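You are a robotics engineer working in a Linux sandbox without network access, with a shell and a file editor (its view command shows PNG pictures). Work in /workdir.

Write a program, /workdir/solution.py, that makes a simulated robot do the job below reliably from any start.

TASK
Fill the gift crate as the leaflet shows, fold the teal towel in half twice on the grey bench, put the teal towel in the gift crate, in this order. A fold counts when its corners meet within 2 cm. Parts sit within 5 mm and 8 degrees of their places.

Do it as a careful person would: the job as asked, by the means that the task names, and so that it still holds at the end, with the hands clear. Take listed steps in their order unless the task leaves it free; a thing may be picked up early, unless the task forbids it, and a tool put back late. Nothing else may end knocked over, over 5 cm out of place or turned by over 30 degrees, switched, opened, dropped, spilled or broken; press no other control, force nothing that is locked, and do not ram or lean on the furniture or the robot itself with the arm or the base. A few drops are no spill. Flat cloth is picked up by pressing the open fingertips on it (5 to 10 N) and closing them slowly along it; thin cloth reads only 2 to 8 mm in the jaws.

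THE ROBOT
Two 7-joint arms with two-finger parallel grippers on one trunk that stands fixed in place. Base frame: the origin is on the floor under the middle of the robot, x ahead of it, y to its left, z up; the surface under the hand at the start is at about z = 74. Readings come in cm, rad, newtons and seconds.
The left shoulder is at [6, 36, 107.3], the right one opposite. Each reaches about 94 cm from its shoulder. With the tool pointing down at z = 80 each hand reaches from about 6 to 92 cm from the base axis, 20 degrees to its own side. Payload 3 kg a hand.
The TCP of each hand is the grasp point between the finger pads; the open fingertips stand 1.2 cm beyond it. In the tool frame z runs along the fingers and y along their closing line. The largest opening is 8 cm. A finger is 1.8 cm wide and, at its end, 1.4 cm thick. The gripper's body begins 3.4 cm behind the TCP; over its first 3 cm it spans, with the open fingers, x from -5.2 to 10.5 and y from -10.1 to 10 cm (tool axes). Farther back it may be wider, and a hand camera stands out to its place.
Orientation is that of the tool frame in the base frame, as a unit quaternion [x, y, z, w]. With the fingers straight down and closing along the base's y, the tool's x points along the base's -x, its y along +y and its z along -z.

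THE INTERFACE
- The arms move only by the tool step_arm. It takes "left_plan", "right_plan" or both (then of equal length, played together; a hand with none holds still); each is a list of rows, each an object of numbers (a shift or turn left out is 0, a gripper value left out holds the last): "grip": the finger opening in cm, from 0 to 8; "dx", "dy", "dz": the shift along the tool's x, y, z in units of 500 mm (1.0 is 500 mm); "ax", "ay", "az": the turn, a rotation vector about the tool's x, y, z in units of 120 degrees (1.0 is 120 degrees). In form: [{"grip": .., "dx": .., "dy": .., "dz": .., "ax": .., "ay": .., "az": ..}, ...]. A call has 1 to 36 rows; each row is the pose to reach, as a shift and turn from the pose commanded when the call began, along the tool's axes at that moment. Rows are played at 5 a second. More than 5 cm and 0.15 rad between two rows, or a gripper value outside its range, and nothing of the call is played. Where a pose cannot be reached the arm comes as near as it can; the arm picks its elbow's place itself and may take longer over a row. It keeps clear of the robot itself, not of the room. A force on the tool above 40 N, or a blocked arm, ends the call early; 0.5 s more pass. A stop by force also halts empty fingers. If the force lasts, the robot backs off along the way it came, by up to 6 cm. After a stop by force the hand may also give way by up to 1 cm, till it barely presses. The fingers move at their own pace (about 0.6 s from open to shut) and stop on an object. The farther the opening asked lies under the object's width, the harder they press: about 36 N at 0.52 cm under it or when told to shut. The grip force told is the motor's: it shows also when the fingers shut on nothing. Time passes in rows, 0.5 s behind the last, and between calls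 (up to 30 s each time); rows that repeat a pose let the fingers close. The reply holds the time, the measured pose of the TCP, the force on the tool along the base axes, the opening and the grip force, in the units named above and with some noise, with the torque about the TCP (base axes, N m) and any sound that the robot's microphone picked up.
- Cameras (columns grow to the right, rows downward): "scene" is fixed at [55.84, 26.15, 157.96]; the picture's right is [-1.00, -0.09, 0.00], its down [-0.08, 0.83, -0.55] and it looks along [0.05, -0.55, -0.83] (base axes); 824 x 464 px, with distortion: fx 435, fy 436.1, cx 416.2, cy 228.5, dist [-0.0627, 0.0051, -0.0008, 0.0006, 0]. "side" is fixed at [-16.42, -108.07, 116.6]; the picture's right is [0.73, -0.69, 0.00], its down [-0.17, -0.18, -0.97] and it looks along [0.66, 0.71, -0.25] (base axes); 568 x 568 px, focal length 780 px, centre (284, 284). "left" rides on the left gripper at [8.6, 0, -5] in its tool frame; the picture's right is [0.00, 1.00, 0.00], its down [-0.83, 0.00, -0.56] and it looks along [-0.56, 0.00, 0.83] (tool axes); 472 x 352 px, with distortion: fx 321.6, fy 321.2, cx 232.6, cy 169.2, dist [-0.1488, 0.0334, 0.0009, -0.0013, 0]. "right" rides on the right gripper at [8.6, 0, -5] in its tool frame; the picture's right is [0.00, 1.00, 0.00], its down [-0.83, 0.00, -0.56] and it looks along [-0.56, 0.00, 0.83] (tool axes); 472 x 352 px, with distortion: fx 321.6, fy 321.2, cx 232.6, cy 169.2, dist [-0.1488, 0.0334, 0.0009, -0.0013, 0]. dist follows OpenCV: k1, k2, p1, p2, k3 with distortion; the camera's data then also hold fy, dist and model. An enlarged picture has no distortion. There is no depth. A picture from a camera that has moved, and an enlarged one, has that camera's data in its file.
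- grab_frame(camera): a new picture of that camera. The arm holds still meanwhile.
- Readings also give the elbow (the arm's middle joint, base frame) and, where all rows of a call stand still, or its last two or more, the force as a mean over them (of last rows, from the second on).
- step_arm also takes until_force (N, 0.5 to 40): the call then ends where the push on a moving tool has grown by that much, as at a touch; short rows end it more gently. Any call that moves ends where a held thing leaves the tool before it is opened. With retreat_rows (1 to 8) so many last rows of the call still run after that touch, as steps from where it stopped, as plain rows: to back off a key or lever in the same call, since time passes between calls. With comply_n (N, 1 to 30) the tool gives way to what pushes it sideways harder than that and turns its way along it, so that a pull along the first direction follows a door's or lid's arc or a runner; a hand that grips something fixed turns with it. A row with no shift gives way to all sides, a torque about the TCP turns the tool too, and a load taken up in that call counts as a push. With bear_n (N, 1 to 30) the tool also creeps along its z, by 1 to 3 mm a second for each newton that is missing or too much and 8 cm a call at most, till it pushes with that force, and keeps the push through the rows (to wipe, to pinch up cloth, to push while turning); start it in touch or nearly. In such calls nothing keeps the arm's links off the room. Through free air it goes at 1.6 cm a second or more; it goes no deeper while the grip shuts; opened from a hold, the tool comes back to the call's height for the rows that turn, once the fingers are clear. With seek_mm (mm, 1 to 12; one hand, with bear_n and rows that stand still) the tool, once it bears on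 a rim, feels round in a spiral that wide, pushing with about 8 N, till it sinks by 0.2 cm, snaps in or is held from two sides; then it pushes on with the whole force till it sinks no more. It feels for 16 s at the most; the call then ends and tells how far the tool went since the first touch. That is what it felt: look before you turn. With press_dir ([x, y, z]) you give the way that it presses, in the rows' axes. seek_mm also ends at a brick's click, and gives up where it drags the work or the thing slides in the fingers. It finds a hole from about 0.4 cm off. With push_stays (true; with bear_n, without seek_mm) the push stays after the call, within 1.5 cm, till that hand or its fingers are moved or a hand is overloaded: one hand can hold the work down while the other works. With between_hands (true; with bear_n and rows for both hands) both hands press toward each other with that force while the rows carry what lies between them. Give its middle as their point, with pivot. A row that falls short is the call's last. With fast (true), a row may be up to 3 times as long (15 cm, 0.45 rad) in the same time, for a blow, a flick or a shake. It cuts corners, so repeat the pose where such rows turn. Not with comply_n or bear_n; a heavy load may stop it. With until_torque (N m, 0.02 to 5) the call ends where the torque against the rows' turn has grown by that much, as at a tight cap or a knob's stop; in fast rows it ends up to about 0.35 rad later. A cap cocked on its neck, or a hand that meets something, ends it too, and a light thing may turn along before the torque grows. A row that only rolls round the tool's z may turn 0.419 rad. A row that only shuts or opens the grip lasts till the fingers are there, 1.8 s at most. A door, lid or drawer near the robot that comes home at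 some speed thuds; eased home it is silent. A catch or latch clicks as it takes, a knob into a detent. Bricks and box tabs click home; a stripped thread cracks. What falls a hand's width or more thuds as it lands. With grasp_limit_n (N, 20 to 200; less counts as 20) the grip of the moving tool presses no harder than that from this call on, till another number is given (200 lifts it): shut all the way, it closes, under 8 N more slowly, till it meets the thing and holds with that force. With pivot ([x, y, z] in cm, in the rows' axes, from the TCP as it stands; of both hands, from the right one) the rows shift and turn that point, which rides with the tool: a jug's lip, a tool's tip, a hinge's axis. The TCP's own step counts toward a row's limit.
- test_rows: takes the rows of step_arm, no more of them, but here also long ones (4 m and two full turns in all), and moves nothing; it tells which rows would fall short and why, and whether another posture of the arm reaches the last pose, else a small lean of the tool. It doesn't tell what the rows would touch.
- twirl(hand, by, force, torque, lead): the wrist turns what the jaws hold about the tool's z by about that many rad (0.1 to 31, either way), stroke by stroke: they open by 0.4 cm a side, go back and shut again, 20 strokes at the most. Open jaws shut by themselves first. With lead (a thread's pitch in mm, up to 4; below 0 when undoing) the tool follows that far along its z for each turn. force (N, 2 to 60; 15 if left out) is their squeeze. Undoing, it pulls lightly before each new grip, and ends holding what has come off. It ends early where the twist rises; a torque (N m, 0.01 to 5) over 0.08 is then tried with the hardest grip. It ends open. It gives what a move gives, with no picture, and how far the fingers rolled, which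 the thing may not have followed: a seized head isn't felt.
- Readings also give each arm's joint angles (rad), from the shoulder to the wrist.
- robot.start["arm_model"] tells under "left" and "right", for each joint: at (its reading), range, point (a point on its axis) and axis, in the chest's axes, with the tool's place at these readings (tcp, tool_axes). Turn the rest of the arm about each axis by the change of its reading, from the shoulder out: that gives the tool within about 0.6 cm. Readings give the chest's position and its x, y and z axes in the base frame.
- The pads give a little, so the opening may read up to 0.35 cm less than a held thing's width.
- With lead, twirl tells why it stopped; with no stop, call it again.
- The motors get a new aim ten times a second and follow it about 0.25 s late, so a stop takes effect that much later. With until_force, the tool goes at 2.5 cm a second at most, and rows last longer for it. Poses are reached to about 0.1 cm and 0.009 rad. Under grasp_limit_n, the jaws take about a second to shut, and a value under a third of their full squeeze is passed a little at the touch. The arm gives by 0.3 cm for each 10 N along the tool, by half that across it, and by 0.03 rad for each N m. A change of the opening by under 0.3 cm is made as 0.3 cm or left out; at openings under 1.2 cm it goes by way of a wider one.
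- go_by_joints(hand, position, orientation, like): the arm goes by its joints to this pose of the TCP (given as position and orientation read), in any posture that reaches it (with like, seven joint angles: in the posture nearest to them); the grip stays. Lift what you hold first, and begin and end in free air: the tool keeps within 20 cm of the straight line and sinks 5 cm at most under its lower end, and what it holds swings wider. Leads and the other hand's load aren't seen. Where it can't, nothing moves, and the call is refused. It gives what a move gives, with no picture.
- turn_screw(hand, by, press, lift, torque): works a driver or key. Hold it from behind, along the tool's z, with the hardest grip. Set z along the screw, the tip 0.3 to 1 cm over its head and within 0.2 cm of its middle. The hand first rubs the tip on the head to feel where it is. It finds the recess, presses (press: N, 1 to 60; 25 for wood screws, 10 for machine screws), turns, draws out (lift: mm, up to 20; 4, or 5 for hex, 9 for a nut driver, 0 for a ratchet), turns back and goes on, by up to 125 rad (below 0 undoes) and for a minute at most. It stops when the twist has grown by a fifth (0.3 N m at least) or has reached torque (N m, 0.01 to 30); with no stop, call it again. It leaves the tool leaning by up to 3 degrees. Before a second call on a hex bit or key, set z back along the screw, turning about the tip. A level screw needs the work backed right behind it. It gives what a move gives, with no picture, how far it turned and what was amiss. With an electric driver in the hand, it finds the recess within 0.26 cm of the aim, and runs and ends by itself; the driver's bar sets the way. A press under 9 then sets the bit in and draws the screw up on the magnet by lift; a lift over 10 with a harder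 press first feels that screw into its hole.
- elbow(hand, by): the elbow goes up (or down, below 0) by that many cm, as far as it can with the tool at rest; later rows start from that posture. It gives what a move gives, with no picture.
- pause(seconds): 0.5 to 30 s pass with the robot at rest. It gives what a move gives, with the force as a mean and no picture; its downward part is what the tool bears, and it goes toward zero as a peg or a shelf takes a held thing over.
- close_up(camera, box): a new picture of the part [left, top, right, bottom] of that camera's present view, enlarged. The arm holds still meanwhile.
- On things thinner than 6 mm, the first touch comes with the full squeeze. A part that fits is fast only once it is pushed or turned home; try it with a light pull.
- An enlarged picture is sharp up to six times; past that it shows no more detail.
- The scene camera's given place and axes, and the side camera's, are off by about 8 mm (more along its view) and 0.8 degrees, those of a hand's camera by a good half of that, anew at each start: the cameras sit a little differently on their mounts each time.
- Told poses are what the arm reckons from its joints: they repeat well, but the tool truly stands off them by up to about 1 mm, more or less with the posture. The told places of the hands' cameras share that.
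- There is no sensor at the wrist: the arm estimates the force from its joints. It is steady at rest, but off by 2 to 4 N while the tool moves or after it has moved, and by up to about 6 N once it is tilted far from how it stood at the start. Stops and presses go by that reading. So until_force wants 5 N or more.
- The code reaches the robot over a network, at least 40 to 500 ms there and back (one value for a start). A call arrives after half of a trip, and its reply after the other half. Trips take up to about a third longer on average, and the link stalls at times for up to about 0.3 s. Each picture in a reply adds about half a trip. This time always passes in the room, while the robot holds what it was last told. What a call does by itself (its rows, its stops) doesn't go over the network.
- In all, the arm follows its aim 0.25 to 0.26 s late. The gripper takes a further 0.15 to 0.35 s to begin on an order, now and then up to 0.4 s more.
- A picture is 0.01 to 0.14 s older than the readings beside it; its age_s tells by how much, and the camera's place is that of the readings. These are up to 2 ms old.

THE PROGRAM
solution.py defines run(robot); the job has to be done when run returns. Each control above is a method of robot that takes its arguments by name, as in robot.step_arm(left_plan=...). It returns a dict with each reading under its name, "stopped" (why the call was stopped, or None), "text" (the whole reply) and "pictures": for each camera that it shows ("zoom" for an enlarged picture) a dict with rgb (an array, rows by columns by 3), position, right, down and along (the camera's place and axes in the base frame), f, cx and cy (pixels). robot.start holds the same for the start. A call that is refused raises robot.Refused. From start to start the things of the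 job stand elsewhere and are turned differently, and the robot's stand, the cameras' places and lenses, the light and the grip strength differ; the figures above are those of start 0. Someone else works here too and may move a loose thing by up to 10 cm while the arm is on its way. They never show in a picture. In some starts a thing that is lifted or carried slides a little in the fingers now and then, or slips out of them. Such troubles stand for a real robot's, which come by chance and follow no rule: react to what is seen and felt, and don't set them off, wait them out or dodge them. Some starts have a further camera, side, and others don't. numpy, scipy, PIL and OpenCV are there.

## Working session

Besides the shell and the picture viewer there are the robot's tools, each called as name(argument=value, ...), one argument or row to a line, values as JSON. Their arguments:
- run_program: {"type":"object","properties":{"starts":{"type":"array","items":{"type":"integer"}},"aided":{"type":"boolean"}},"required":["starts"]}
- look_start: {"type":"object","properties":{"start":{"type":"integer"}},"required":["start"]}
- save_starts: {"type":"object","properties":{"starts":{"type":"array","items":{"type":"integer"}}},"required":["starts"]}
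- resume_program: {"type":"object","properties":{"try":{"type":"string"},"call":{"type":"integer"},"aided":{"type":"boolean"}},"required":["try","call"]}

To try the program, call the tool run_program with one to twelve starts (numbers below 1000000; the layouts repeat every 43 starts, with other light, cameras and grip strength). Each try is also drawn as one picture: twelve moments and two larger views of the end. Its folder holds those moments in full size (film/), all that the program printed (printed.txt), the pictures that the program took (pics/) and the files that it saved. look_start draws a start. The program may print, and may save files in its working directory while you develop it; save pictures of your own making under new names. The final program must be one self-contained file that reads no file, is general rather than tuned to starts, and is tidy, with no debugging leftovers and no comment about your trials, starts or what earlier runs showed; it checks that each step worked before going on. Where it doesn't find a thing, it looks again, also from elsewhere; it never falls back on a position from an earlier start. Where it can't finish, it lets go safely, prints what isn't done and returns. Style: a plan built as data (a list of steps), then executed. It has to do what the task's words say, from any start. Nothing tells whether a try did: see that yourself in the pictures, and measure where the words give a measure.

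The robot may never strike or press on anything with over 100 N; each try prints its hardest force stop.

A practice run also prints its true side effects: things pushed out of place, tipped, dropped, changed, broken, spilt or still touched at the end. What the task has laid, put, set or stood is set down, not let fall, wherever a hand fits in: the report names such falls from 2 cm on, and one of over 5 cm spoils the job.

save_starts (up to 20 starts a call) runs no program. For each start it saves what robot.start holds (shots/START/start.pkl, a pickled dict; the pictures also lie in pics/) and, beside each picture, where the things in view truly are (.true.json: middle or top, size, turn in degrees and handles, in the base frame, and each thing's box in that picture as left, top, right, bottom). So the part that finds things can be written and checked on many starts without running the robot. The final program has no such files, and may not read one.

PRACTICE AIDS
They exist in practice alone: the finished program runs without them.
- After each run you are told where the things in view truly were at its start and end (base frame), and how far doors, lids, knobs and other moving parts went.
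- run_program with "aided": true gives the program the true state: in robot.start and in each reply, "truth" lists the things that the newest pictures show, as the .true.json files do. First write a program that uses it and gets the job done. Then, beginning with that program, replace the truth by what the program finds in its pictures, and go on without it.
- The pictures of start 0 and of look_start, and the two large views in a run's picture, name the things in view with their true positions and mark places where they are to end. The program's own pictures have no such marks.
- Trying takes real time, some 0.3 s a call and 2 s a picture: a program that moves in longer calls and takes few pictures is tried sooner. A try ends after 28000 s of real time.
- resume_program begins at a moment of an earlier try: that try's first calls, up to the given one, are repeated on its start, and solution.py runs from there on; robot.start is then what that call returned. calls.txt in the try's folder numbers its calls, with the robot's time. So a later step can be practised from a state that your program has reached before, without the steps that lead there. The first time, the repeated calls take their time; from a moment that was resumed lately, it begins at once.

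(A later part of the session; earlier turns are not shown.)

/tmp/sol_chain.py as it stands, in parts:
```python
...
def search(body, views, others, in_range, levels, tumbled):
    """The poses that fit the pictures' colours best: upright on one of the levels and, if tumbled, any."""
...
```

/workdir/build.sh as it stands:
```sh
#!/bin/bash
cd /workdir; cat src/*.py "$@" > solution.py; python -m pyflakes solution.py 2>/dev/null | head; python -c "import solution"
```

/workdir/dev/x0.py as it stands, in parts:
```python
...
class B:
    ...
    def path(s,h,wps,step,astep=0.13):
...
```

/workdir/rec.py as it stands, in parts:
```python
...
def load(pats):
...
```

```bash
cd /workdir && ls shots | wc -l; ls shots/5 shots/5/pics 2>/dev/null | head -20; python - <<'E'
import json,glob,collections
keys=collections.Counter(); big=[]
for f in glob.glob('/workdir/shots/*/pics/*.true.json')+glob.glob('/workdir/shots/*/*.true.json'):
    d=json.load(open(f)); d=d if isinstance(d,list) else d.get('things',d)
    for t in d:
        keys.update(t.keys())
        if 'leaflet' in t['name']: b=t['box']; big.append(((b[2]-b[0])*(b[3]-b[1]),f.split('shots/')[1],b))
print(keys); print(len(big),sorted(big)[-3:], len({b[1].split('/')[0] for b in big}))
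E
```

```text
50
shots/5:
pics
start.pkl

shots/5/pics:
000_left.json
000_left.png
000_left.true.json
000_right.json
000_right.png
000_right.true.json
000_scene.json
000_scene.png
000_scene.true.json
000_side.json
000_side.png
000_side.true.json
Counter({'name': 2792, 'size': 2592, 'yaw': 2592, 'centre': 2412, 'tilt': 2212, 'foot_top_z': 2212, 'box': 1866, 'top': 380, 'corners': 200, 'top_z': 200, 'own_corners': 200, 'lies_open': 200})
48 [(83880, '37/pics/000_scene.true.json', [580, 114, 813, 474]), (95425, '29/pics/000_scene.true.json', [567, 48, 842, 395]), (99560, '37/pics/000_right.true.json', [53, 98, 433, 360])] 12
```

```bash
cd /workdir && python - <<'E'
import json,glob,cv2,numpy as np
best={}
for f in glob.glob('shots/*/pics/*.true.json'):
    d=json.load(open(f)); d=d if isinstance(d,list) else d.get('things',d)
    for t in d:
        if 'leaflet' in t['name'] and 'box' in t:
            im=cv2.imread(f.replace('.true.json','.png')); b=np.array(t['box']); c=np.clip(b,0,[im.shape[1],im.shape[0]]*2); a=(c[2]-c[0])*(c[3]-c[1]); s=f.split('/')[1]
            if a>best.get(s,(0,))[0]: best[s]=(a,im[c[1]:c[3],c[0]:c[2]],f.split('_')[1][:5])
tiles=[]
for s,(a,im,cam) in sorted(best.items(),key=lambda x:-x[1][0])[:12]:
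    im=cv2.resize(im,(300,300),interpolation=cv2.INTER_CUBIC); cv2.putText(im,s+cam,(3,18),0,.6,(0,0,255),2); tiles.append(im)
cv2.imwrite('v/a.png',np.vstack([np.hstack(tiles[i:i+4]) for i in range(0,12,4)]))
E
```

```text
(no output)
```

View /workdir/v/a.png

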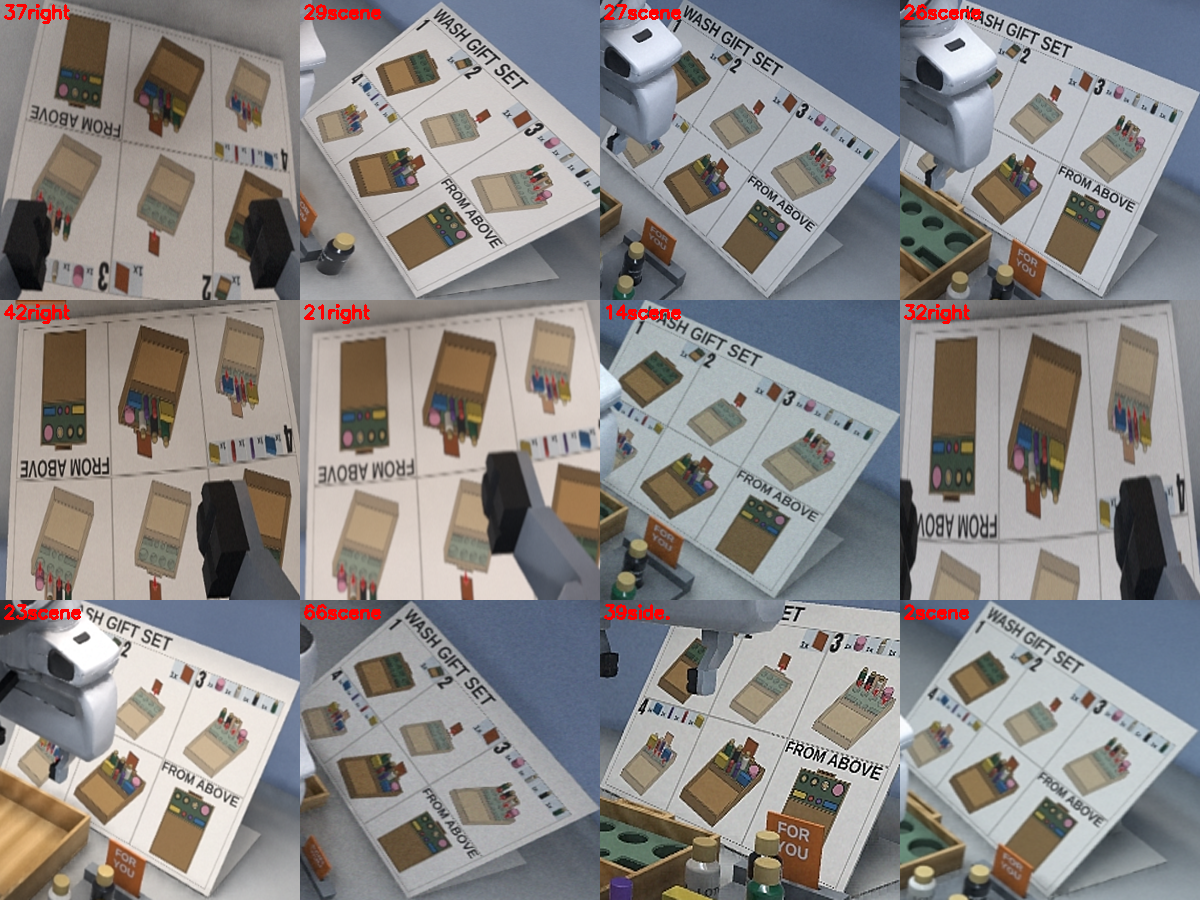

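```bash
cd /workdir && cat src/b_sight.py; ./build.sh; awk 'length>120{print FILENAME":"FNR": "length}' src/*.py | tr '\n' ' '
```

```text
# ---------------------------------------------------------------- pictures

# Ranges of hue and saturation in the plane (log R/G, log B/G), and of log brightness over the bench's.
PALETTE = {
    "red": ((-18, 8), (0.36, 2.5), (-3, 1)),
    "pink": ((14, 46), (0.17, 0.8), (-3, 1)),
    "purple": ((54, 80), (0.28, 2.0), (-3, 1)),
    "blue": ((130, 162), (0.3, 1.6), (-3, 1)),
    "teal": ((168, 187), (0.33, 1.8), (-3, 1)),
    "green": ((186, 218), (0.17, 2.5), (-3, -0.3)),
    "insert": ((208, 229), (0.19, 0.38), (-3, 0.2)),
    "yellow": ((271, 283), (0.5, 1.3), (-3, 1)),
    "cap": ((283, 293), (0.24, 0.5), (-3, 1)),
    "wood": ((299, 309), (0.24, 0.75), (-3, 1)),
    "orange": ((308, 328), (0.48, 1.3), (-3, 1)),
    "white": ((0, 360), (0, 0.07), (-0.5, 1)),
    "black": ((0, 360), (0, 0.12), (-4, -0.95)),
    "holder": ((0, 360), (0, 0.12), (-0.8, -0.2)),
    "bench": ((0, 360), (0, 0.07), (-0.5, 0.1)),
    "hand": ((0, 360), (0, 0.15), (-4, 1)),
}
MOUNT_ERROR = np.array([0.5, 0.5, 0.5, 0.009, 0.009, 0.009])
THIN = 3                                    # region maps take every third pixel


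def tint_of(rgb):
    """Log R/G, log B/G, log brightness, and whether the pixel is burnt out."""
    red, green, blue = np.moveaxis(np.log(rgb + 4), -1, 0)
    return np.stack([red - green, blue - green, np.log(rgb.mean(-1) + 4), rgb.max(-1) > 249], -1)


def likeness(tint, colour, by_brightness=True):
    """How well the tints fit the colour, from 0 to 1."""
    hues, (dull, vivid), levels = PALETTE[colour]
    u, v, level, burnt = np.moveaxis(tint, -1, 0)
    saturation = np.hypot(u, v)
    hue = np.abs(wrap(np.degrees(np.arctan2(v, u)) - np.mean(hues))) - np.ptp(hues) / 2 - 5 * burnt
    miss = (np.radians(np.maximum(hue, 0)) * saturation / 0.02) ** 2
    miss += ((saturation - np.clip(saturation, dull * (1 - 0.6 * burnt), vivid)) / 0.03) ** 2
    miss += ((level - np.clip(level, *levels)) / 0.25 * by_brightness) ** 2
    return np.maximum(1 / (1 + miss ** 2), 0.38 * burnt * (saturation < 0.1))


def likeness_each(tint, colours, by_brightness=True):
    out = np.zeros(tint.shape[:-1])
    for colour in np.unique(colours):
        out[colours == colour] = likeness(tint[colours == colour], colour, by_brightness)
    return out


def typical_tint(colour):
    hues, saturations, _ = PALETTE[colour]
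    return np.r_[heading(np.mean(hues)) * 1.3 * saturations[0], 0, 0]


class Camera:
    """What is learnt of a hand's camera: how it sits on its mount, and the tint of the grey bench."""

    def __init__(self):
        self.mount, self.grey, self.calibrated = np.zeros(6), None, False


class View:
    """One picture of a hand's camera."""

    def __init__(self, picture, camera, tool, opening):
        self.picture, self.camera, self.tool = picture, camera, tool
        self.fingers = make_hand(opening, tool, slack=0.25)
        self.rgb = cv2.GaussianBlur(picture["rgb"].astype(np.float32), (0, 0), 0.7)
        self.size = np.array(self.rgb.shape[1::-1])
        self.focal = np.array([picture["f"], picture.get("fy", picture["f"])])
        self.centre = np.array([picture["cx"], picture["cy"]])
        self.dist = np.array(picture.get("dist", np.zeros(5)), float)
        self.grid = np.stack(np.meshgrid(*(np.arange(1, n, THIN) for n in self.size)), -1)
        tint = tint_of(cv2.blur(self.rgb, (2, 2))[1::THIN, 1::THIN])
        if camera.grey is None:
            neutral = (np.abs(tint[..., :2]).max(-1) < 0.15) & (tint[..., 2] > np.median(tint[..., 2]) - 0.3)
            camera.grey = np.median(tint[neutral], axis=0) * (1, 1, 1, 0)
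        self.tint = tint - camera.grey

    @property
    def position(self):
        return self.picture["position"] + self.tool[:3, :3] @ self.camera.mount[:3]

    @property
    def axes(self):
        told = np.column_stack([self.picture[key] for key in ("right", "down", "along")])
        return spin(self.tool[:3, :3] @ self.camera.mount[3:]) @ told

    def project(self, points):
        points = np.asarray(points) + np.float32(0)
        local = (points - self.position.astype(points.dtype)) @ self.axes.astype(points.dtype)
        x, y = np.moveaxis(local[..., :2] / np.maximum(local[..., 2:], 1e-3), -1, 0)
        k1, k2, p1, p2, k3 = self.dist.tolist()
        r = np.minimum(x * x + y * y, 2.0)
        radial = 1 + r * (k1 + r * (k2 + r * k3))
        bent = np.stack([x * radial + 2 * p1 * x * y + p2 * (r + 2 * x * x),
                         y * radial + 2 * p2 * x * y + p1 * (r + 2 * y * y)], -1)
        return bent * self.focal + self.centre

    def rays(self, pixels):
        flat = ((np.asarray(pixels, float) - self.centre) / self.focal).reshape(-1, 1, 2)
        straight = cv2.undistortPoints(flat, np.eye(3), self.dist)[:, 0]
        return unit(np.column_stack([straight, np.ones(len(straight))]) @ self.axes.T)

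    def on_level(self, pixels, z):
        rays = self.rays(pixels)
        return self.position + rays * ((z - self.position[2]) / np.minimum(rays[:, 2], -1e-3))[:, None]

    def holds(self, pixels, border=2.0):
        return ((pixels > border) & (pixels < self.size - 1 - border)).all(-1)

    def colours_at(self, pixels):
        where = np.clip(pixels, -5, 5000).astype(np.float32)
        return cv2.remap(self.rgb, where, None, cv2.INTER_LINEAR, borderMode=cv2.BORDER_REPLICATE)

    def cast(self, bodies, rays):
        return cast([*bodies, self.fingers], self.position, rays)


# ---------------------------------------------------------------- fitting shapes to edges

def edge_points(solid, eye):
    """Points on the solid's rims and outlines, with their directions and the two faces that meet there."""
    step = max(0.2, length(eye - solid.centre) / 70)
    points, directions, faces = [], [], []

    def line(middle, axis, face, other_face):
        half = solid.half[axis] - 0.2
        for s in np.linspace(-half, half, int(2 * half / step) + 1) if half > 0 else ():
            points.append(middle + np.eye(3)[axis] * s)
            directions.append(np.eye(3)[axis])
            faces.append((face, other_face))

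    ends = (-1, 1) if solid.half[2] else (1,)
    if solid.round:
        radius, way = solid.half[0], eye - solid.centre
        for end, angle in product(ends, np.linspace(0, 360, int(6.3 * radius / step) + 8, endpoint=False)):
            out = np.append(heading(angle), 0)
            points.append(out * radius + UP * end * solid.half[2])
            directions.append(np.cross(UP, out))
            faces.append((out, UP * end))
        for side in (-1, 1) if length(way[:2]) > 1.1 * radius else ():
            out = np.append(heading(bearing(way) + side * np.degrees(np.arccos(radius / length(way[:2])))), 0)
            line(out * radius, 2, out, np.zeros(3))
    else:
        for (axis, a, b), side, end in product(((0, 1, 2), (1, 0, 2), (2, 0, 1)), (-1, 1), ends):
            face, other_face = np.eye(3)[a] * side, np.eye(3)[b] * end
            line((face + other_face) * solid.half, axis, face, other_face)
    return np.array(points) + solid.centre, np.array(directions), np.array(faces)


def visible_edges(view, body, others):
    """Where the body's colours border on something else: points, outward normals and both colours."""
    eye, solids = apply(invert(body.pose), view.position), body.solids + body.rims
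    sets = [edge_points(solid, eye) for solid in solids]
    points, directions, faces = (np.concatenate(column) for column in zip(*sets))
    source = np.repeat(np.arange(len(solids)), [len(found[0]) for found in sets])
    normals = unit(np.cross(directions, points - eye))
    facing = np.einsum("nfk,nk->nf", faces, normals)
    normals *= np.where(facing.sum(1) < 0, -1, 1)[:, None]
    rounding = np.array([s.bevel for s in solids])[source] * (np.abs(facing).sum(1) - 1)
    own = np.array([s.colour for s in solids])[source]
    points, normals = apply(body.pose, points), normals @ body.pose[:3, :3].T
    keep = view.holds(view.project(points), 4)
    points, normals, rounding, own, source = (x[keep] for x in (points, normals, rounding, own, source))
    if not keep.any():
        return points, normals, own, own
    distance = np.linalg.norm(points - view.position, axis=1)
    rays = [unit(points + normals * (distance * pixels / view.focal[0])[:, None] - view.position)
            for pixels in (-0.5, 0.5, 4.0)]
    depth, colour, owner = (found.reshape(3, -1) for found in view.cast([body, *others], np.vstack(rays)))
    clear = (owner[0] == 0) & (depth[1:] > distance - 0.8).all(0)
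    border = (colour[0] == own) & (colour[1] != own) & (colour[2] != own)
    keep = clear & np.where(source < len(body.solids), border, (colour == own).all(0))
    return (points - normals * rounding[:, None])[keep], normals[keep], own[keep], colour[1][keep]


def match_edges(view, body, others, reach):
    """Looks up to reach cm across each expected edge: points, pixels per cm, misses in pixels, weights."""
    points, normals, own, beyond = visible_edges(view, body, others)
    if not len(points):
        return points, points, np.zeros(0), np.zeros(0)
    pixels = view.project(points)
    slopes = np.stack([view.project(points + axis * 0.01) - pixels for axis in np.eye(3)], -1) / 0.01
    across = unit(np.linalg.solve(slopes @ slopes.transpose(0, 2, 1), slopes @ normals[..., None])[..., 0])
    slopes = np.einsum("np,npk->nk", across, slopes)
    span = int(np.clip(reach * np.median(np.linalg.norm(slopes, axis=1)), 3, 40))
    steps = np.arange(-span - 3, span + 4)
    rgb = view.colours_at(pixels[:, None] + across[:, None] * steps[:, None])
    mine = likeness_each(tint_of(rgb) - view.camera.grey, own, False)
    names, which = np.unique(beyond, return_inverse=True)
    distinct = 1 - likeness_each(np.array([typical_tint(name) for name in names])[which], own, False)
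    contrast = np.linalg.norm(rgb[:, 4:-2] - rgb[:, 2:-4], axis=-1)
    peak = np.pad((contrast[:, 1:-1] >= contrast[:, :-2]) & (contrast[:, 1:-1] > contrast[:, 2:]), ((0, 0), (1, 1)))
    strength = np.tanh(contrast / (rgb[:, :-6] + rgb[:, 6:] + 20).mean(-1) * 5)
    inside = np.maximum(mine[:, :-6], mine[:, 1:-5])
    outside = np.minimum(mine[:, 6:], mine[:, 5:-1]) * distinct[:, None]
    score = peak * strength * (0.05 + inside) * (1.05 - outside)
    best = (score * np.exp(-0.7 * (steps[3:-3] / span) ** 2)).argmax(1).clip(1, 2 * span - 1)
    rows = np.arange(len(best))
    before, at, after = (contrast[rows, best + k] for k in (-1, 0, 1))
    misses = best - span + np.clip((after - before) / np.maximum(2 * (2 * at - before - after), 1e-6), -0.5, 0.5)
    return points, slopes, misses, np.minimum(score[rows, best], 1)


def freedom(frame, slide=3.0, lift=0.001, lean=0.0001, turn=0.3):
    """How far a pose may be off, as a 6 x 6 matrix of weights; the frame's z is the lift's and turn's axis."""
    axes = np.kron(np.eye(2), frame[:3, :3])
    return axes @ np.diag(np.array([slide, slide, lift, lean, lean, turn]) ** -2.0) @ axes.T


def align(body, views, others, weights, reaches=(0.8, 0.4, 0.2), camera=None, pivot=None):
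    """Moves the body, and the camera on its mount if one is given, until the edges agree.

    Returns the share of the expected edges that were found in place.
    """
    size, start = 12 if camera else 6, body.pose
    pivot = body.middle if pivot is None else pivot
    prior, moved, share = np.zeros((size, size)), np.zeros(size), 0.0
    prior[:6, :6] = weights
    if camera:
        prior[6:, 6:], moved[6:] = np.diag(MOUNT_ERROR ** -2.0), camera.mount
    for reach in reaches:
        rows, misses, trust, scales = [], [], [], []
        for view in views:
            points, slopes, miss, weight = match_edges(view, body, others, reach)
            row = [slopes, np.cross(points - pivot - moved[:3], slopes)]
            if camera:
                axes = view.tool[:3, :3] * (view.camera is camera)
                row += [-slopes @ axes, -np.cross(points - view.position, slopes) @ axes]
            rows.append(np.hstack(row))
            misses.append(miss)
            trust.append(weight)
            scales.append(np.linalg.norm(slopes, axis=1))
        rows, misses, trust, scales = (np.concatenate(column) for column in (rows, misses, trust, scales))
        if len(rows) < 8:
            return 0.0
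        step, noise = np.zeros(size), 0.6 + 0.02 * scales
        for width in np.geomspace(reach, 0.04, 6):
            left = (misses - rows @ step) / (noise + width * scales)
            weight = trust / (1 + left ** 2) ** 2 / (3 * noise) ** 2
            step = np.linalg.solve(prior + rows.T @ (rows * weight[:, None]),
                                   rows.T @ (misses * weight) - prior @ moved)
        moved += step
        body.pose = pose(pivot + moved[:3], spin(moved[3:6])) @ pose(-pivot) @ start
        if camera:
            camera.mount = moved[6:].copy()
        share = float(np.mean((trust > 0.15) & (np.abs(misses - rows @ step) < 1.0 + 0.07 * scales)))
    return share


# ---------------------------------------------------------------- searching by colour

class Evidence:
    """Says how well poses of one body explain the colours that the other bodies leave unexplained."""

    def __init__(self, view, body, others):
        self.view = view
        self.points, self.normals, self.areas, colours = skin_of(body.name)
        self.colours, self.layer = np.unique(colours, return_inverse=True)
        self.rays = view.rays(view.grid.reshape(-1, 2))
        depth, expected, _ = (found.reshape(view.grid.shape[:2]) for found in view.cast(others, self.rays))
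        explained = likeness_each(view.tint, expected)
        self.maps = np.array([likeness(view.tint, colour) * (1.6 - explained) - 0.6 for colour in self.colours])
        self.depth = cv2.erode(depth.astype(np.float32), np.ones((2, 2)))

    def seeds(self, count, chance, in_range):
        """Rays through unexplained pixels, each with a point of the body that has this colour."""
        telling = ~np.isin(self.colours, ("white", "black"))
        weight = np.maximum(self.maps - 0.3, 0).reshape(len(self.colours), -1) * telling[:, None]
        weight = (weight * in_range(self.view.position, self.rays)).ravel().astype(float)
        if weight.sum() < 1.5:
            return np.zeros((0, 3)), np.zeros((0, 3))
        layer, pixel = np.divmod(chance.choice(len(weight), count, p=weight / weight.sum()), len(self.rays))
        spots = np.zeros((count, 3))
        for k in np.unique(layer):
            spots[layer == k] = chance.choice(self.points[self.layer == k], np.sum(layer == k))
        return self.rays[pixel], spots

    def score(self, axes, places):
        """For each pose the evidence that it covers, and the part of the picture that shows it."""
        turned = axes.transpose(0, 2, 1).astype(np.float32)
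        points = self.points.astype(np.float32) @ turned + places[:, None].astype(np.float32)
        eyes = np.einsum("mji,mj->mi", axes, self.view.position - places)
        facing = np.maximum(eyes @ self.normals.T - (self.points * self.normals).sum(1), 0)
        distance = np.sqrt((eyes ** 2).sum(1)[:, None] - 2 * eyes @ self.points.T + (self.points ** 2).sum(1))
        pixels = self.view.project(points)
        column, row = np.moveaxis(np.clip((pixels + 0.5) / THIN, 0, self.view.size // THIN - 1).astype(int), -1, 0)
        shown = self.view.holds(pixels) & (distance < self.depth[row, column] + 0.3)
        cover = shown * self.areas * facing / distance ** 3
        return (cover * self.maps[self.layer, row, column]).sum(1), cover.sum(1)


def agreement(body, views, others):
    """How well the colours bear the body's pose out, from -0.6 to 1, and how much of it the pictures show."""
    scores = [Evidence(view, body, others).score(body.pose[None, :3, :3], body.pose[None, :3, 3]) for view in views]
    evidence, cover = np.sum(scores, axis=0)[:, 0]
    return evidence / max(cover, 1e-6), cover


def climb(rate, axes, places, free, chance):
    """Lets the best of many poses improve by ever smaller chance steps; upright ones stay upright."""
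    scores = rate(axes, places)
    for keep, shift in ((48, 0.9), (36, 0.7), (24, 0.5), (16, 0.4), (12, 0.3), (8, 0.2), (6, 0.15), (6, 0.1)):
        order = np.argsort(-scores)
        order = np.r_[order[free[order]][:keep // 2], order[~free[order]][:keep // 2]]
        brood = 360 // len(order)
        parents = np.repeat(order, brood)
        steps = chance.normal(size=(len(parents), 6)) * shift * chance.uniform(0.2, 1.3, (len(parents), 1))
        steps[::brood] = 0
        steps[~free[parents], 2:5] = 0
        axes = Rotation.from_rotvec(steps[:, 3:] * 0.3).as_matrix() @ axes[parents]
        places, free = places[parents] + steps[:, :3], free[parents]
        scores = rate(axes, places)
        best = scores.reshape(-1, brood).argmax(1) + np.arange(len(order)) * brood
        axes, places, free, scores = axes[best], places[best], free[best], scores[best]
    return axes, places, free, scores


def search(body, views, others, in_range, levels, tumbled):
    """The poses that fit the pictures' colours best: upright on one of the levels and, if tumbled, any."""
    chance, lift = np.random.default_rng(0), UP * body.height / 2
    evidence = [Evidence(view, body, others) for view in views]
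    axes, middles, free = [], [], []
    for item in evidence:
        rays, spots = item.seeds((2400 if tumbled else 900) // len(views), chance, in_range)
        if len(rays):
            loose = chance.random(len(rays)) < 0.75 * tumbled
            turns = Rotation.from_rotvec(UP * chance.uniform(0, 2 * np.pi, (len(rays), 1))).as_matrix()
            turns[loose] = Rotation.from_quat(chance.normal(size=(len(rays), 4))).as_matrix()[loose]
            z = np.where(loose, 9.0 * chance.random(len(rays)) ** 1.5, chance.choice(levels, len(rays)) + spots[:, 2])
            hits = item.view.position + rays * ((BENCH_Z + z - item.view.position[2]) / rays[:, 2])[:, None]
            axes.append(turns)
            middles.append(hits - np.einsum("mij,mj->mi", turns, spots - lift))
            free.append(loose)
    if not axes:
        return []
    nearness = [(view.position[2] - BENCH_Z - 4) ** 2 for view in views]

    def rate(turns, centres):
        lowest = centres[:, 2] + (turns[:, 2] @ (evidence[0].points - lift).T).min(1)
        places = centres - turns @ lift
        total = sum(item.score(turns, places)[0] * weight for item, weight in zip(evidence, nearness))
        return total - 20 * np.maximum(BENCH_Z - 0.1 - lowest, 0)

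    axes, middles, free, scores = climb(rate, np.vstack(axes), np.vstack(middles), np.concatenate(free), chance)
    return [(pose(middles[k] - axes[k] @ lift, axes[k]), scores[k]) for k in np.argsort(-scores) if scores[k] > 0]




def surface_colours(part, feet, normals, heights, views, others):
    """Log colours along upright lines on the part, one line for each view that shows it; NaN where hidden."""
    points, lines = apply(part.pose, feet[:, None] + UP * heights[:, None]), []
    for view in views:
        rays, pixels = unit(points - view.position), view.project(points)
        facing = -np.einsum("nmk,nk->nm", rays, normals @ part.pose[:3, :3].T)
        shown = view.cast([part, *others], rays.reshape(-1, 3))[2].reshape(facing.shape) == 0
        shown &= view.holds(pixels) & (facing > 0.25)
        lines.append(np.where(shown[..., None], np.log(view.colours_at(pixels) + 4), np.nan))
    return np.array(lines)


def upturn(part, views, others):
    """The turn about the part's x that brings its paler cap, or its print, to the top of its frame."""
    heights = np.linspace(0.35, part.height - 0.35, round(part.height / 0.08))
    if part.round:
        normals = np.array([np.append(heading(a), 0) for a in range(0, 360, 10)])
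        weakest = surface_colours(part, normals * part.half[0], normals, heights, views, others).min(-1)
        seam, steps = np.abs(heights - part.height + SEAM[part.name]).argmin(), []
        for lines in (weakest, weakest[..., ::-1]):
            rises = [3 * (lines[..., k + 2] - lines[..., k - 2]) - (lines[..., k + 6] - lines[..., k - 6])
                     for k in range(seam - 2, seam + 3)]
            steps.append(max(np.nansum(rise) / (np.isfinite(rise).sum() + 4) for rise in rises))
        return 180 * (steps[1] > max(steps[0], 0.06))
    across = np.arange(0.35 - part.half[1], part.half[1] - 0.3, 0.08)
    feet = np.array([(side * part.half[0], y, 0) for side, y in product((-1, 1), across)])
    level = surface_colours(part, feet, np.sign(feet) * (1, 0, 0), heights, views, others).mean(-1)
    edges = np.hypot(level[:, 2:, 1:-1] - level[:, :-2, 1:-1], level[:, 1:-1, 2:] - level[:, 1:-1, :-2])
    ink = np.nansum(np.clip(edges - 0.15, 0, 0.3), axis=0) / (np.isfinite(edges).sum(0) + 0.1)
    side, up = ink.mean(1) @ feet[1:-1, 1] / len(feet), ink.mean(0) @ (heights[1:-1] - part.height / 2) / len(heights)
    return 90 * round(bearing((up + 0.006, -side)) / 90)
src/d_world.py:15: 126 src/e_pack.py:139: 122 src/e_pack.py:148: 123 src/f_cloth.py:88: 121 src/f_cloth.py:140: 121 src/f_cloth.py:169: 122 src/f_cloth.py:180: 127 src/g_nip.py:62: 126 src/g_nip.py:66: 121 src/g_nip.py:177: 122 src/g_nip.py:231: 126 src/h_towel.py:5: 121 src/h_towel.py:50: 123 src/h_towel.py:129: 124 src/i_fold.py:7: 121 src/i_fold.py:9: 121 src/i_fold.py:10: 121 src/i_fold.py:12: 127 src/i_fold.py:160: 125 src/i_fold.py:168: 122 
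```

```bash
cd /workdir && cat > t_a.py <<'E'
import glob,re,numpy as np
R=[]
for d in sorted(glob.glob('runs/07[2-9]*')):
    try: S=re.findall(r'SPREAD est (\S+) true (\S+) (CR)?',open(d+'/trace.txt').read())
    except: continue
    for k,(e,t,c) in enumerate(S):
        if not c: n=S[k+1] if k+1<len(S) and S[k+1][2] else (np.nan,np.nan); R.append((float(e),float(t),float(n[0]),float(n[1])))
R=np.array(sorted(R)); print(len(R)); print(' '.join('%.2f/%.2f'%tuple(r[:2])+('>%.1f/%.1f'%tuple(r[2:]) if r[2]==r[2] else '') for r in R))
m=R[:,0]<2.6; d=R[m,1]-R[m,0]; print('true-est',d.mean(),d.std()); c=np.isfinite(R[:,3]); print('crate-bench',(R[c,3]-R[c,1]).mean(),(R[c,3]-R[c,1]).std(),np.polyfit(R[c,0],R[c,3],1),(R[c,3]-np.polyval(np.polyfit(R[c,0],R[c,3],1),R[c,0])).std())
E
python t_a.py; python - <<'E'
import sys; sys.path.insert(0,'/workdir')
import glob,numpy as np
X=[];Y=[]
for d in sorted(glob.glob('/workdir/runs/073*')):
    T=open(d+'/trace.txt').read().split('\n')
    for n,l in enumerate(T):
        if ' R F1' in l:
            m=next(t for t in T[n:] if ' R F2' in t); X.append([float(x) for x in l.split()[3:]][:4]+[float(x) for x in m.split()[3:10]])
X=np.array(X); np.set_printoptions(precision=2,suppress=True,linewidth=150); print(len(X),X.mean(0),X.std(0)); print(X[X[:,4]>1.75])
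E
```

```text
51
0.54/0.60>0.9/1.4 0.75/0.81>0.4/0.5 0.95/1.21>0.7/1.0 1.05/0.91>1.1/0.8 1.11/1.20 1.29/1.00 1.33/1.34>0.9/1.1 1.35/1.22>1.2/0.8 1.37/1.10 1.37/1.35 1.37/1.35>1.0/1.4 1.40/1.42>1.3/1.8 1.41/1.12>1.0/1.2 1.42/1.57>1.2/1.2 1.45/1.33 1.48/1.40 1.50/1.00>1.1/0.7 1.50/1.33 1.51/1.30>1.6/1.7 1.54/1.40 1.62/1.22>0.9/1.2 1.62/1.40 1.63/1.61>1.5/1.6 1.64/1.58 1.69/1.90 1.71/1.41>0.6/1.4 1.71/1.49>1.6/1.4 1.71/1.66>1.6/1.5 1.71/1.78>0.9/1.6 1.75/1.66 1.77/1.71 1.81/1.71 1.86/2.36 1.88/1.39 1.88/1.84 1.91/3.16 1.94/1.92 1.98/1.81 2.03/1.61 2.03/1.94 2.07/1.84 2.16/3.31 2.42/2.22 2.46/1.92 2.49/2.44 2.58/2.20 2.61/2.13 3.04/2.39 3.05/3.09 3.19/4.55 6.63/3.09
true-est -0.05869565217391302 0.3341153712199489
crate-bench -0.03888888888888889 0.28984457307876216 [0.51974392 0.52766208] 0.31155065643082774
19 [-0.12  0.51  0.11  1.1   1.64  0.53 -0.06  0.88  0.24 -0.09 -0.08] [0.59 0.59 0.7  0.59 0.54 0.57 0.62 0.42 0.55 0.62 0.86]
[[-1.07  1.14  0.71  1.64  2.69  1.17 -1.03  0.99 -0.43 -1.06 -2.17]
 [ 0.27  1.01  0.25  1.81  2.12  1.01  0.48 -0.18  1.1  -1.08  0.82]
 [ 0.61  1.09  1.72  1.68  3.04  1.04  0.7   0.99  1.2  -0.89 -1.19]
 [ 0.76  0.65 -0.17  0.99  1.77  0.66  0.96  1.28  1.22  0.36  0.98]
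 [-1.4   1.9   0.1   2.4   2.3   1.87 -1.35  1.1  -0.13  0.56 -1.61]]
```

```bash
cd /workdir && cat > t_a.py <<'E'
import glob,re,numpy as np
R=[]
for d in sorted(glob.glob('runs/07[2-9]*')):
    if '_start71' in d: continue
    s={}
    for l in open(d+'/trace.txt'):
        m=re.search(r'see L(\d) area (\d+) \[\s*(\S+)\s+(\S+?)\s*\] gap (\S+)',l)
        if m: s[m[1]]=[float(x) for x in m.groups()[1:]]
        if ' R F1' in l: f1=[float(x) for x in l.split()[3:7]]
        m=re.search(r'SPREAD est (\S+) true (\S+) (CR)?',l)
        if m and not m[3]: R.append([float(m[1]),float(m[2]),*s['2'],*s['4'],*f1])
R=np.array(sorted(R)); np.set_printoptions(precision=2,suppress=True,linewidth=170); print(np.corrcoef(R.T)[1]); print(R[(R[:,0]>1.6)&(R[:,0]<2.7)][:,[0,1,3,4,5,7,8,9,10,11,12,13]])
E
python t_a.py
```

```text
[ 0.82  1.    0.44  0.43  0.38  0.56 -0.09 -0.01  0.32  0.46  0.26  0.42  0.51  0.24]
[[ 1.62  1.22 15.19 30.4   1.1  14.96 15.04  0.8   0.4   0.01  0.99  0.52]
 [ 1.62  1.4  15.17 30.19  1.   14.71 15.43  0.9  -1.1   0.14  0.23  0.79]
 [ 1.63  1.61 15.06 30.2   0.9  15.17 15.21  0.9  -0.4   0.01 -0.48  0.81]
 [ 1.64  1.58 14.99 30.06  0.5  15.41 15.5   1.2   0.19  0.11  0.06  0.6 ]
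 [ 1.69  1.9  15.18 30.53  1.3  14.62 15.38  1.2  -0.21  0.9   1.28  1.22]
 [ 1.71  1.41 14.89 30.38  0.7  14.78 15.23  0.7   0.01  0.4  -0.08  1.  ]
 [ 1.71  1.49 14.81 30.44  1.1  15.43 15.48  1.1  -0.25 -0.17 -0.55  0.47]
 [ 1.71  1.66 14.98 30.57  1.   15.18 15.52  0.9  -0.11  0.6   0.69  0.91]
 [ 1.71  1.78 15.01 30.73  0.8  14.95 15.5   1.    0.76  0.65 -0.17  0.99]
 [ 1.75  1.66 15.   30.03  0.5  15.46 15.85  1.1   0.17  0.41  0.01  1.2 ]
 [ 1.77  1.71 14.94 30.57  0.8  15.11 15.48  0.7  -0.84  0.87  0.15  1.11]
 [ 1.81  1.71 14.85 30.73  1.4  14.83 15.37  0.9  -0.87  1.25  1.09  1.96]
 [ 1.86  2.36 15.09 31.37  1.4  15.17 15.2   1.   -1.4   1.9   0.1   2.4 ]
 [ 1.88  1.39 14.88 30.6   1.2  15.02 15.35  1.    0.24  0.79  0.46  1.28]
 [ 1.88  1.84 15.01 30.67  1.3  15.44 15.46  1.6   0.67  0.54  0.44  1.22]
 [ 1.94  1.92 14.95 30.6   1.3  15.46 15.59  1.4   0.8   0.39  0.51  0.59]
 [ 1.98  1.81 14.85 30.51  1.   14.76 15.68  1.2  -0.68  0.82  0.12  1.  ]
 [ 2.03  1.61 15.01 30.57  0.9  15.3  15.69  1.2   0.5  -0.5   0.2   0.4 ]
 [ 2.03  1.94 14.83 30.57  0.8  15.   15.63  0.9  -0.92  0.98  0.08  1.2 ]
 [ 2.07  1.84 14.86 30.53  0.6  14.89 15.48  0.7   0.17  0.41  0.85  0.76]
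 [ 2.42  2.22 15.1  30.56  1.1  15.04 15.83  0.9   0.05  0.73  1.05  1.34]
 [ 2.46  1.92 14.89 30.38  0.8  14.76 15.16  1.    0.11  0.5   0.03  1.2 ]
 [ 2.49  2.44 14.92 30.6   1.   15.35 15.37  1.3   0.27  1.01  0.25  1.81]
 [ 2.58  2.2  15.12 30.74  1.2  14.72 15.52  1.   -1.07  1.14  0.71  1.64]
 [ 2.61  2.13 15.55 30.53  1.2  15.   15.58  1.    1.11  0.36  1.62  0.45]]
```

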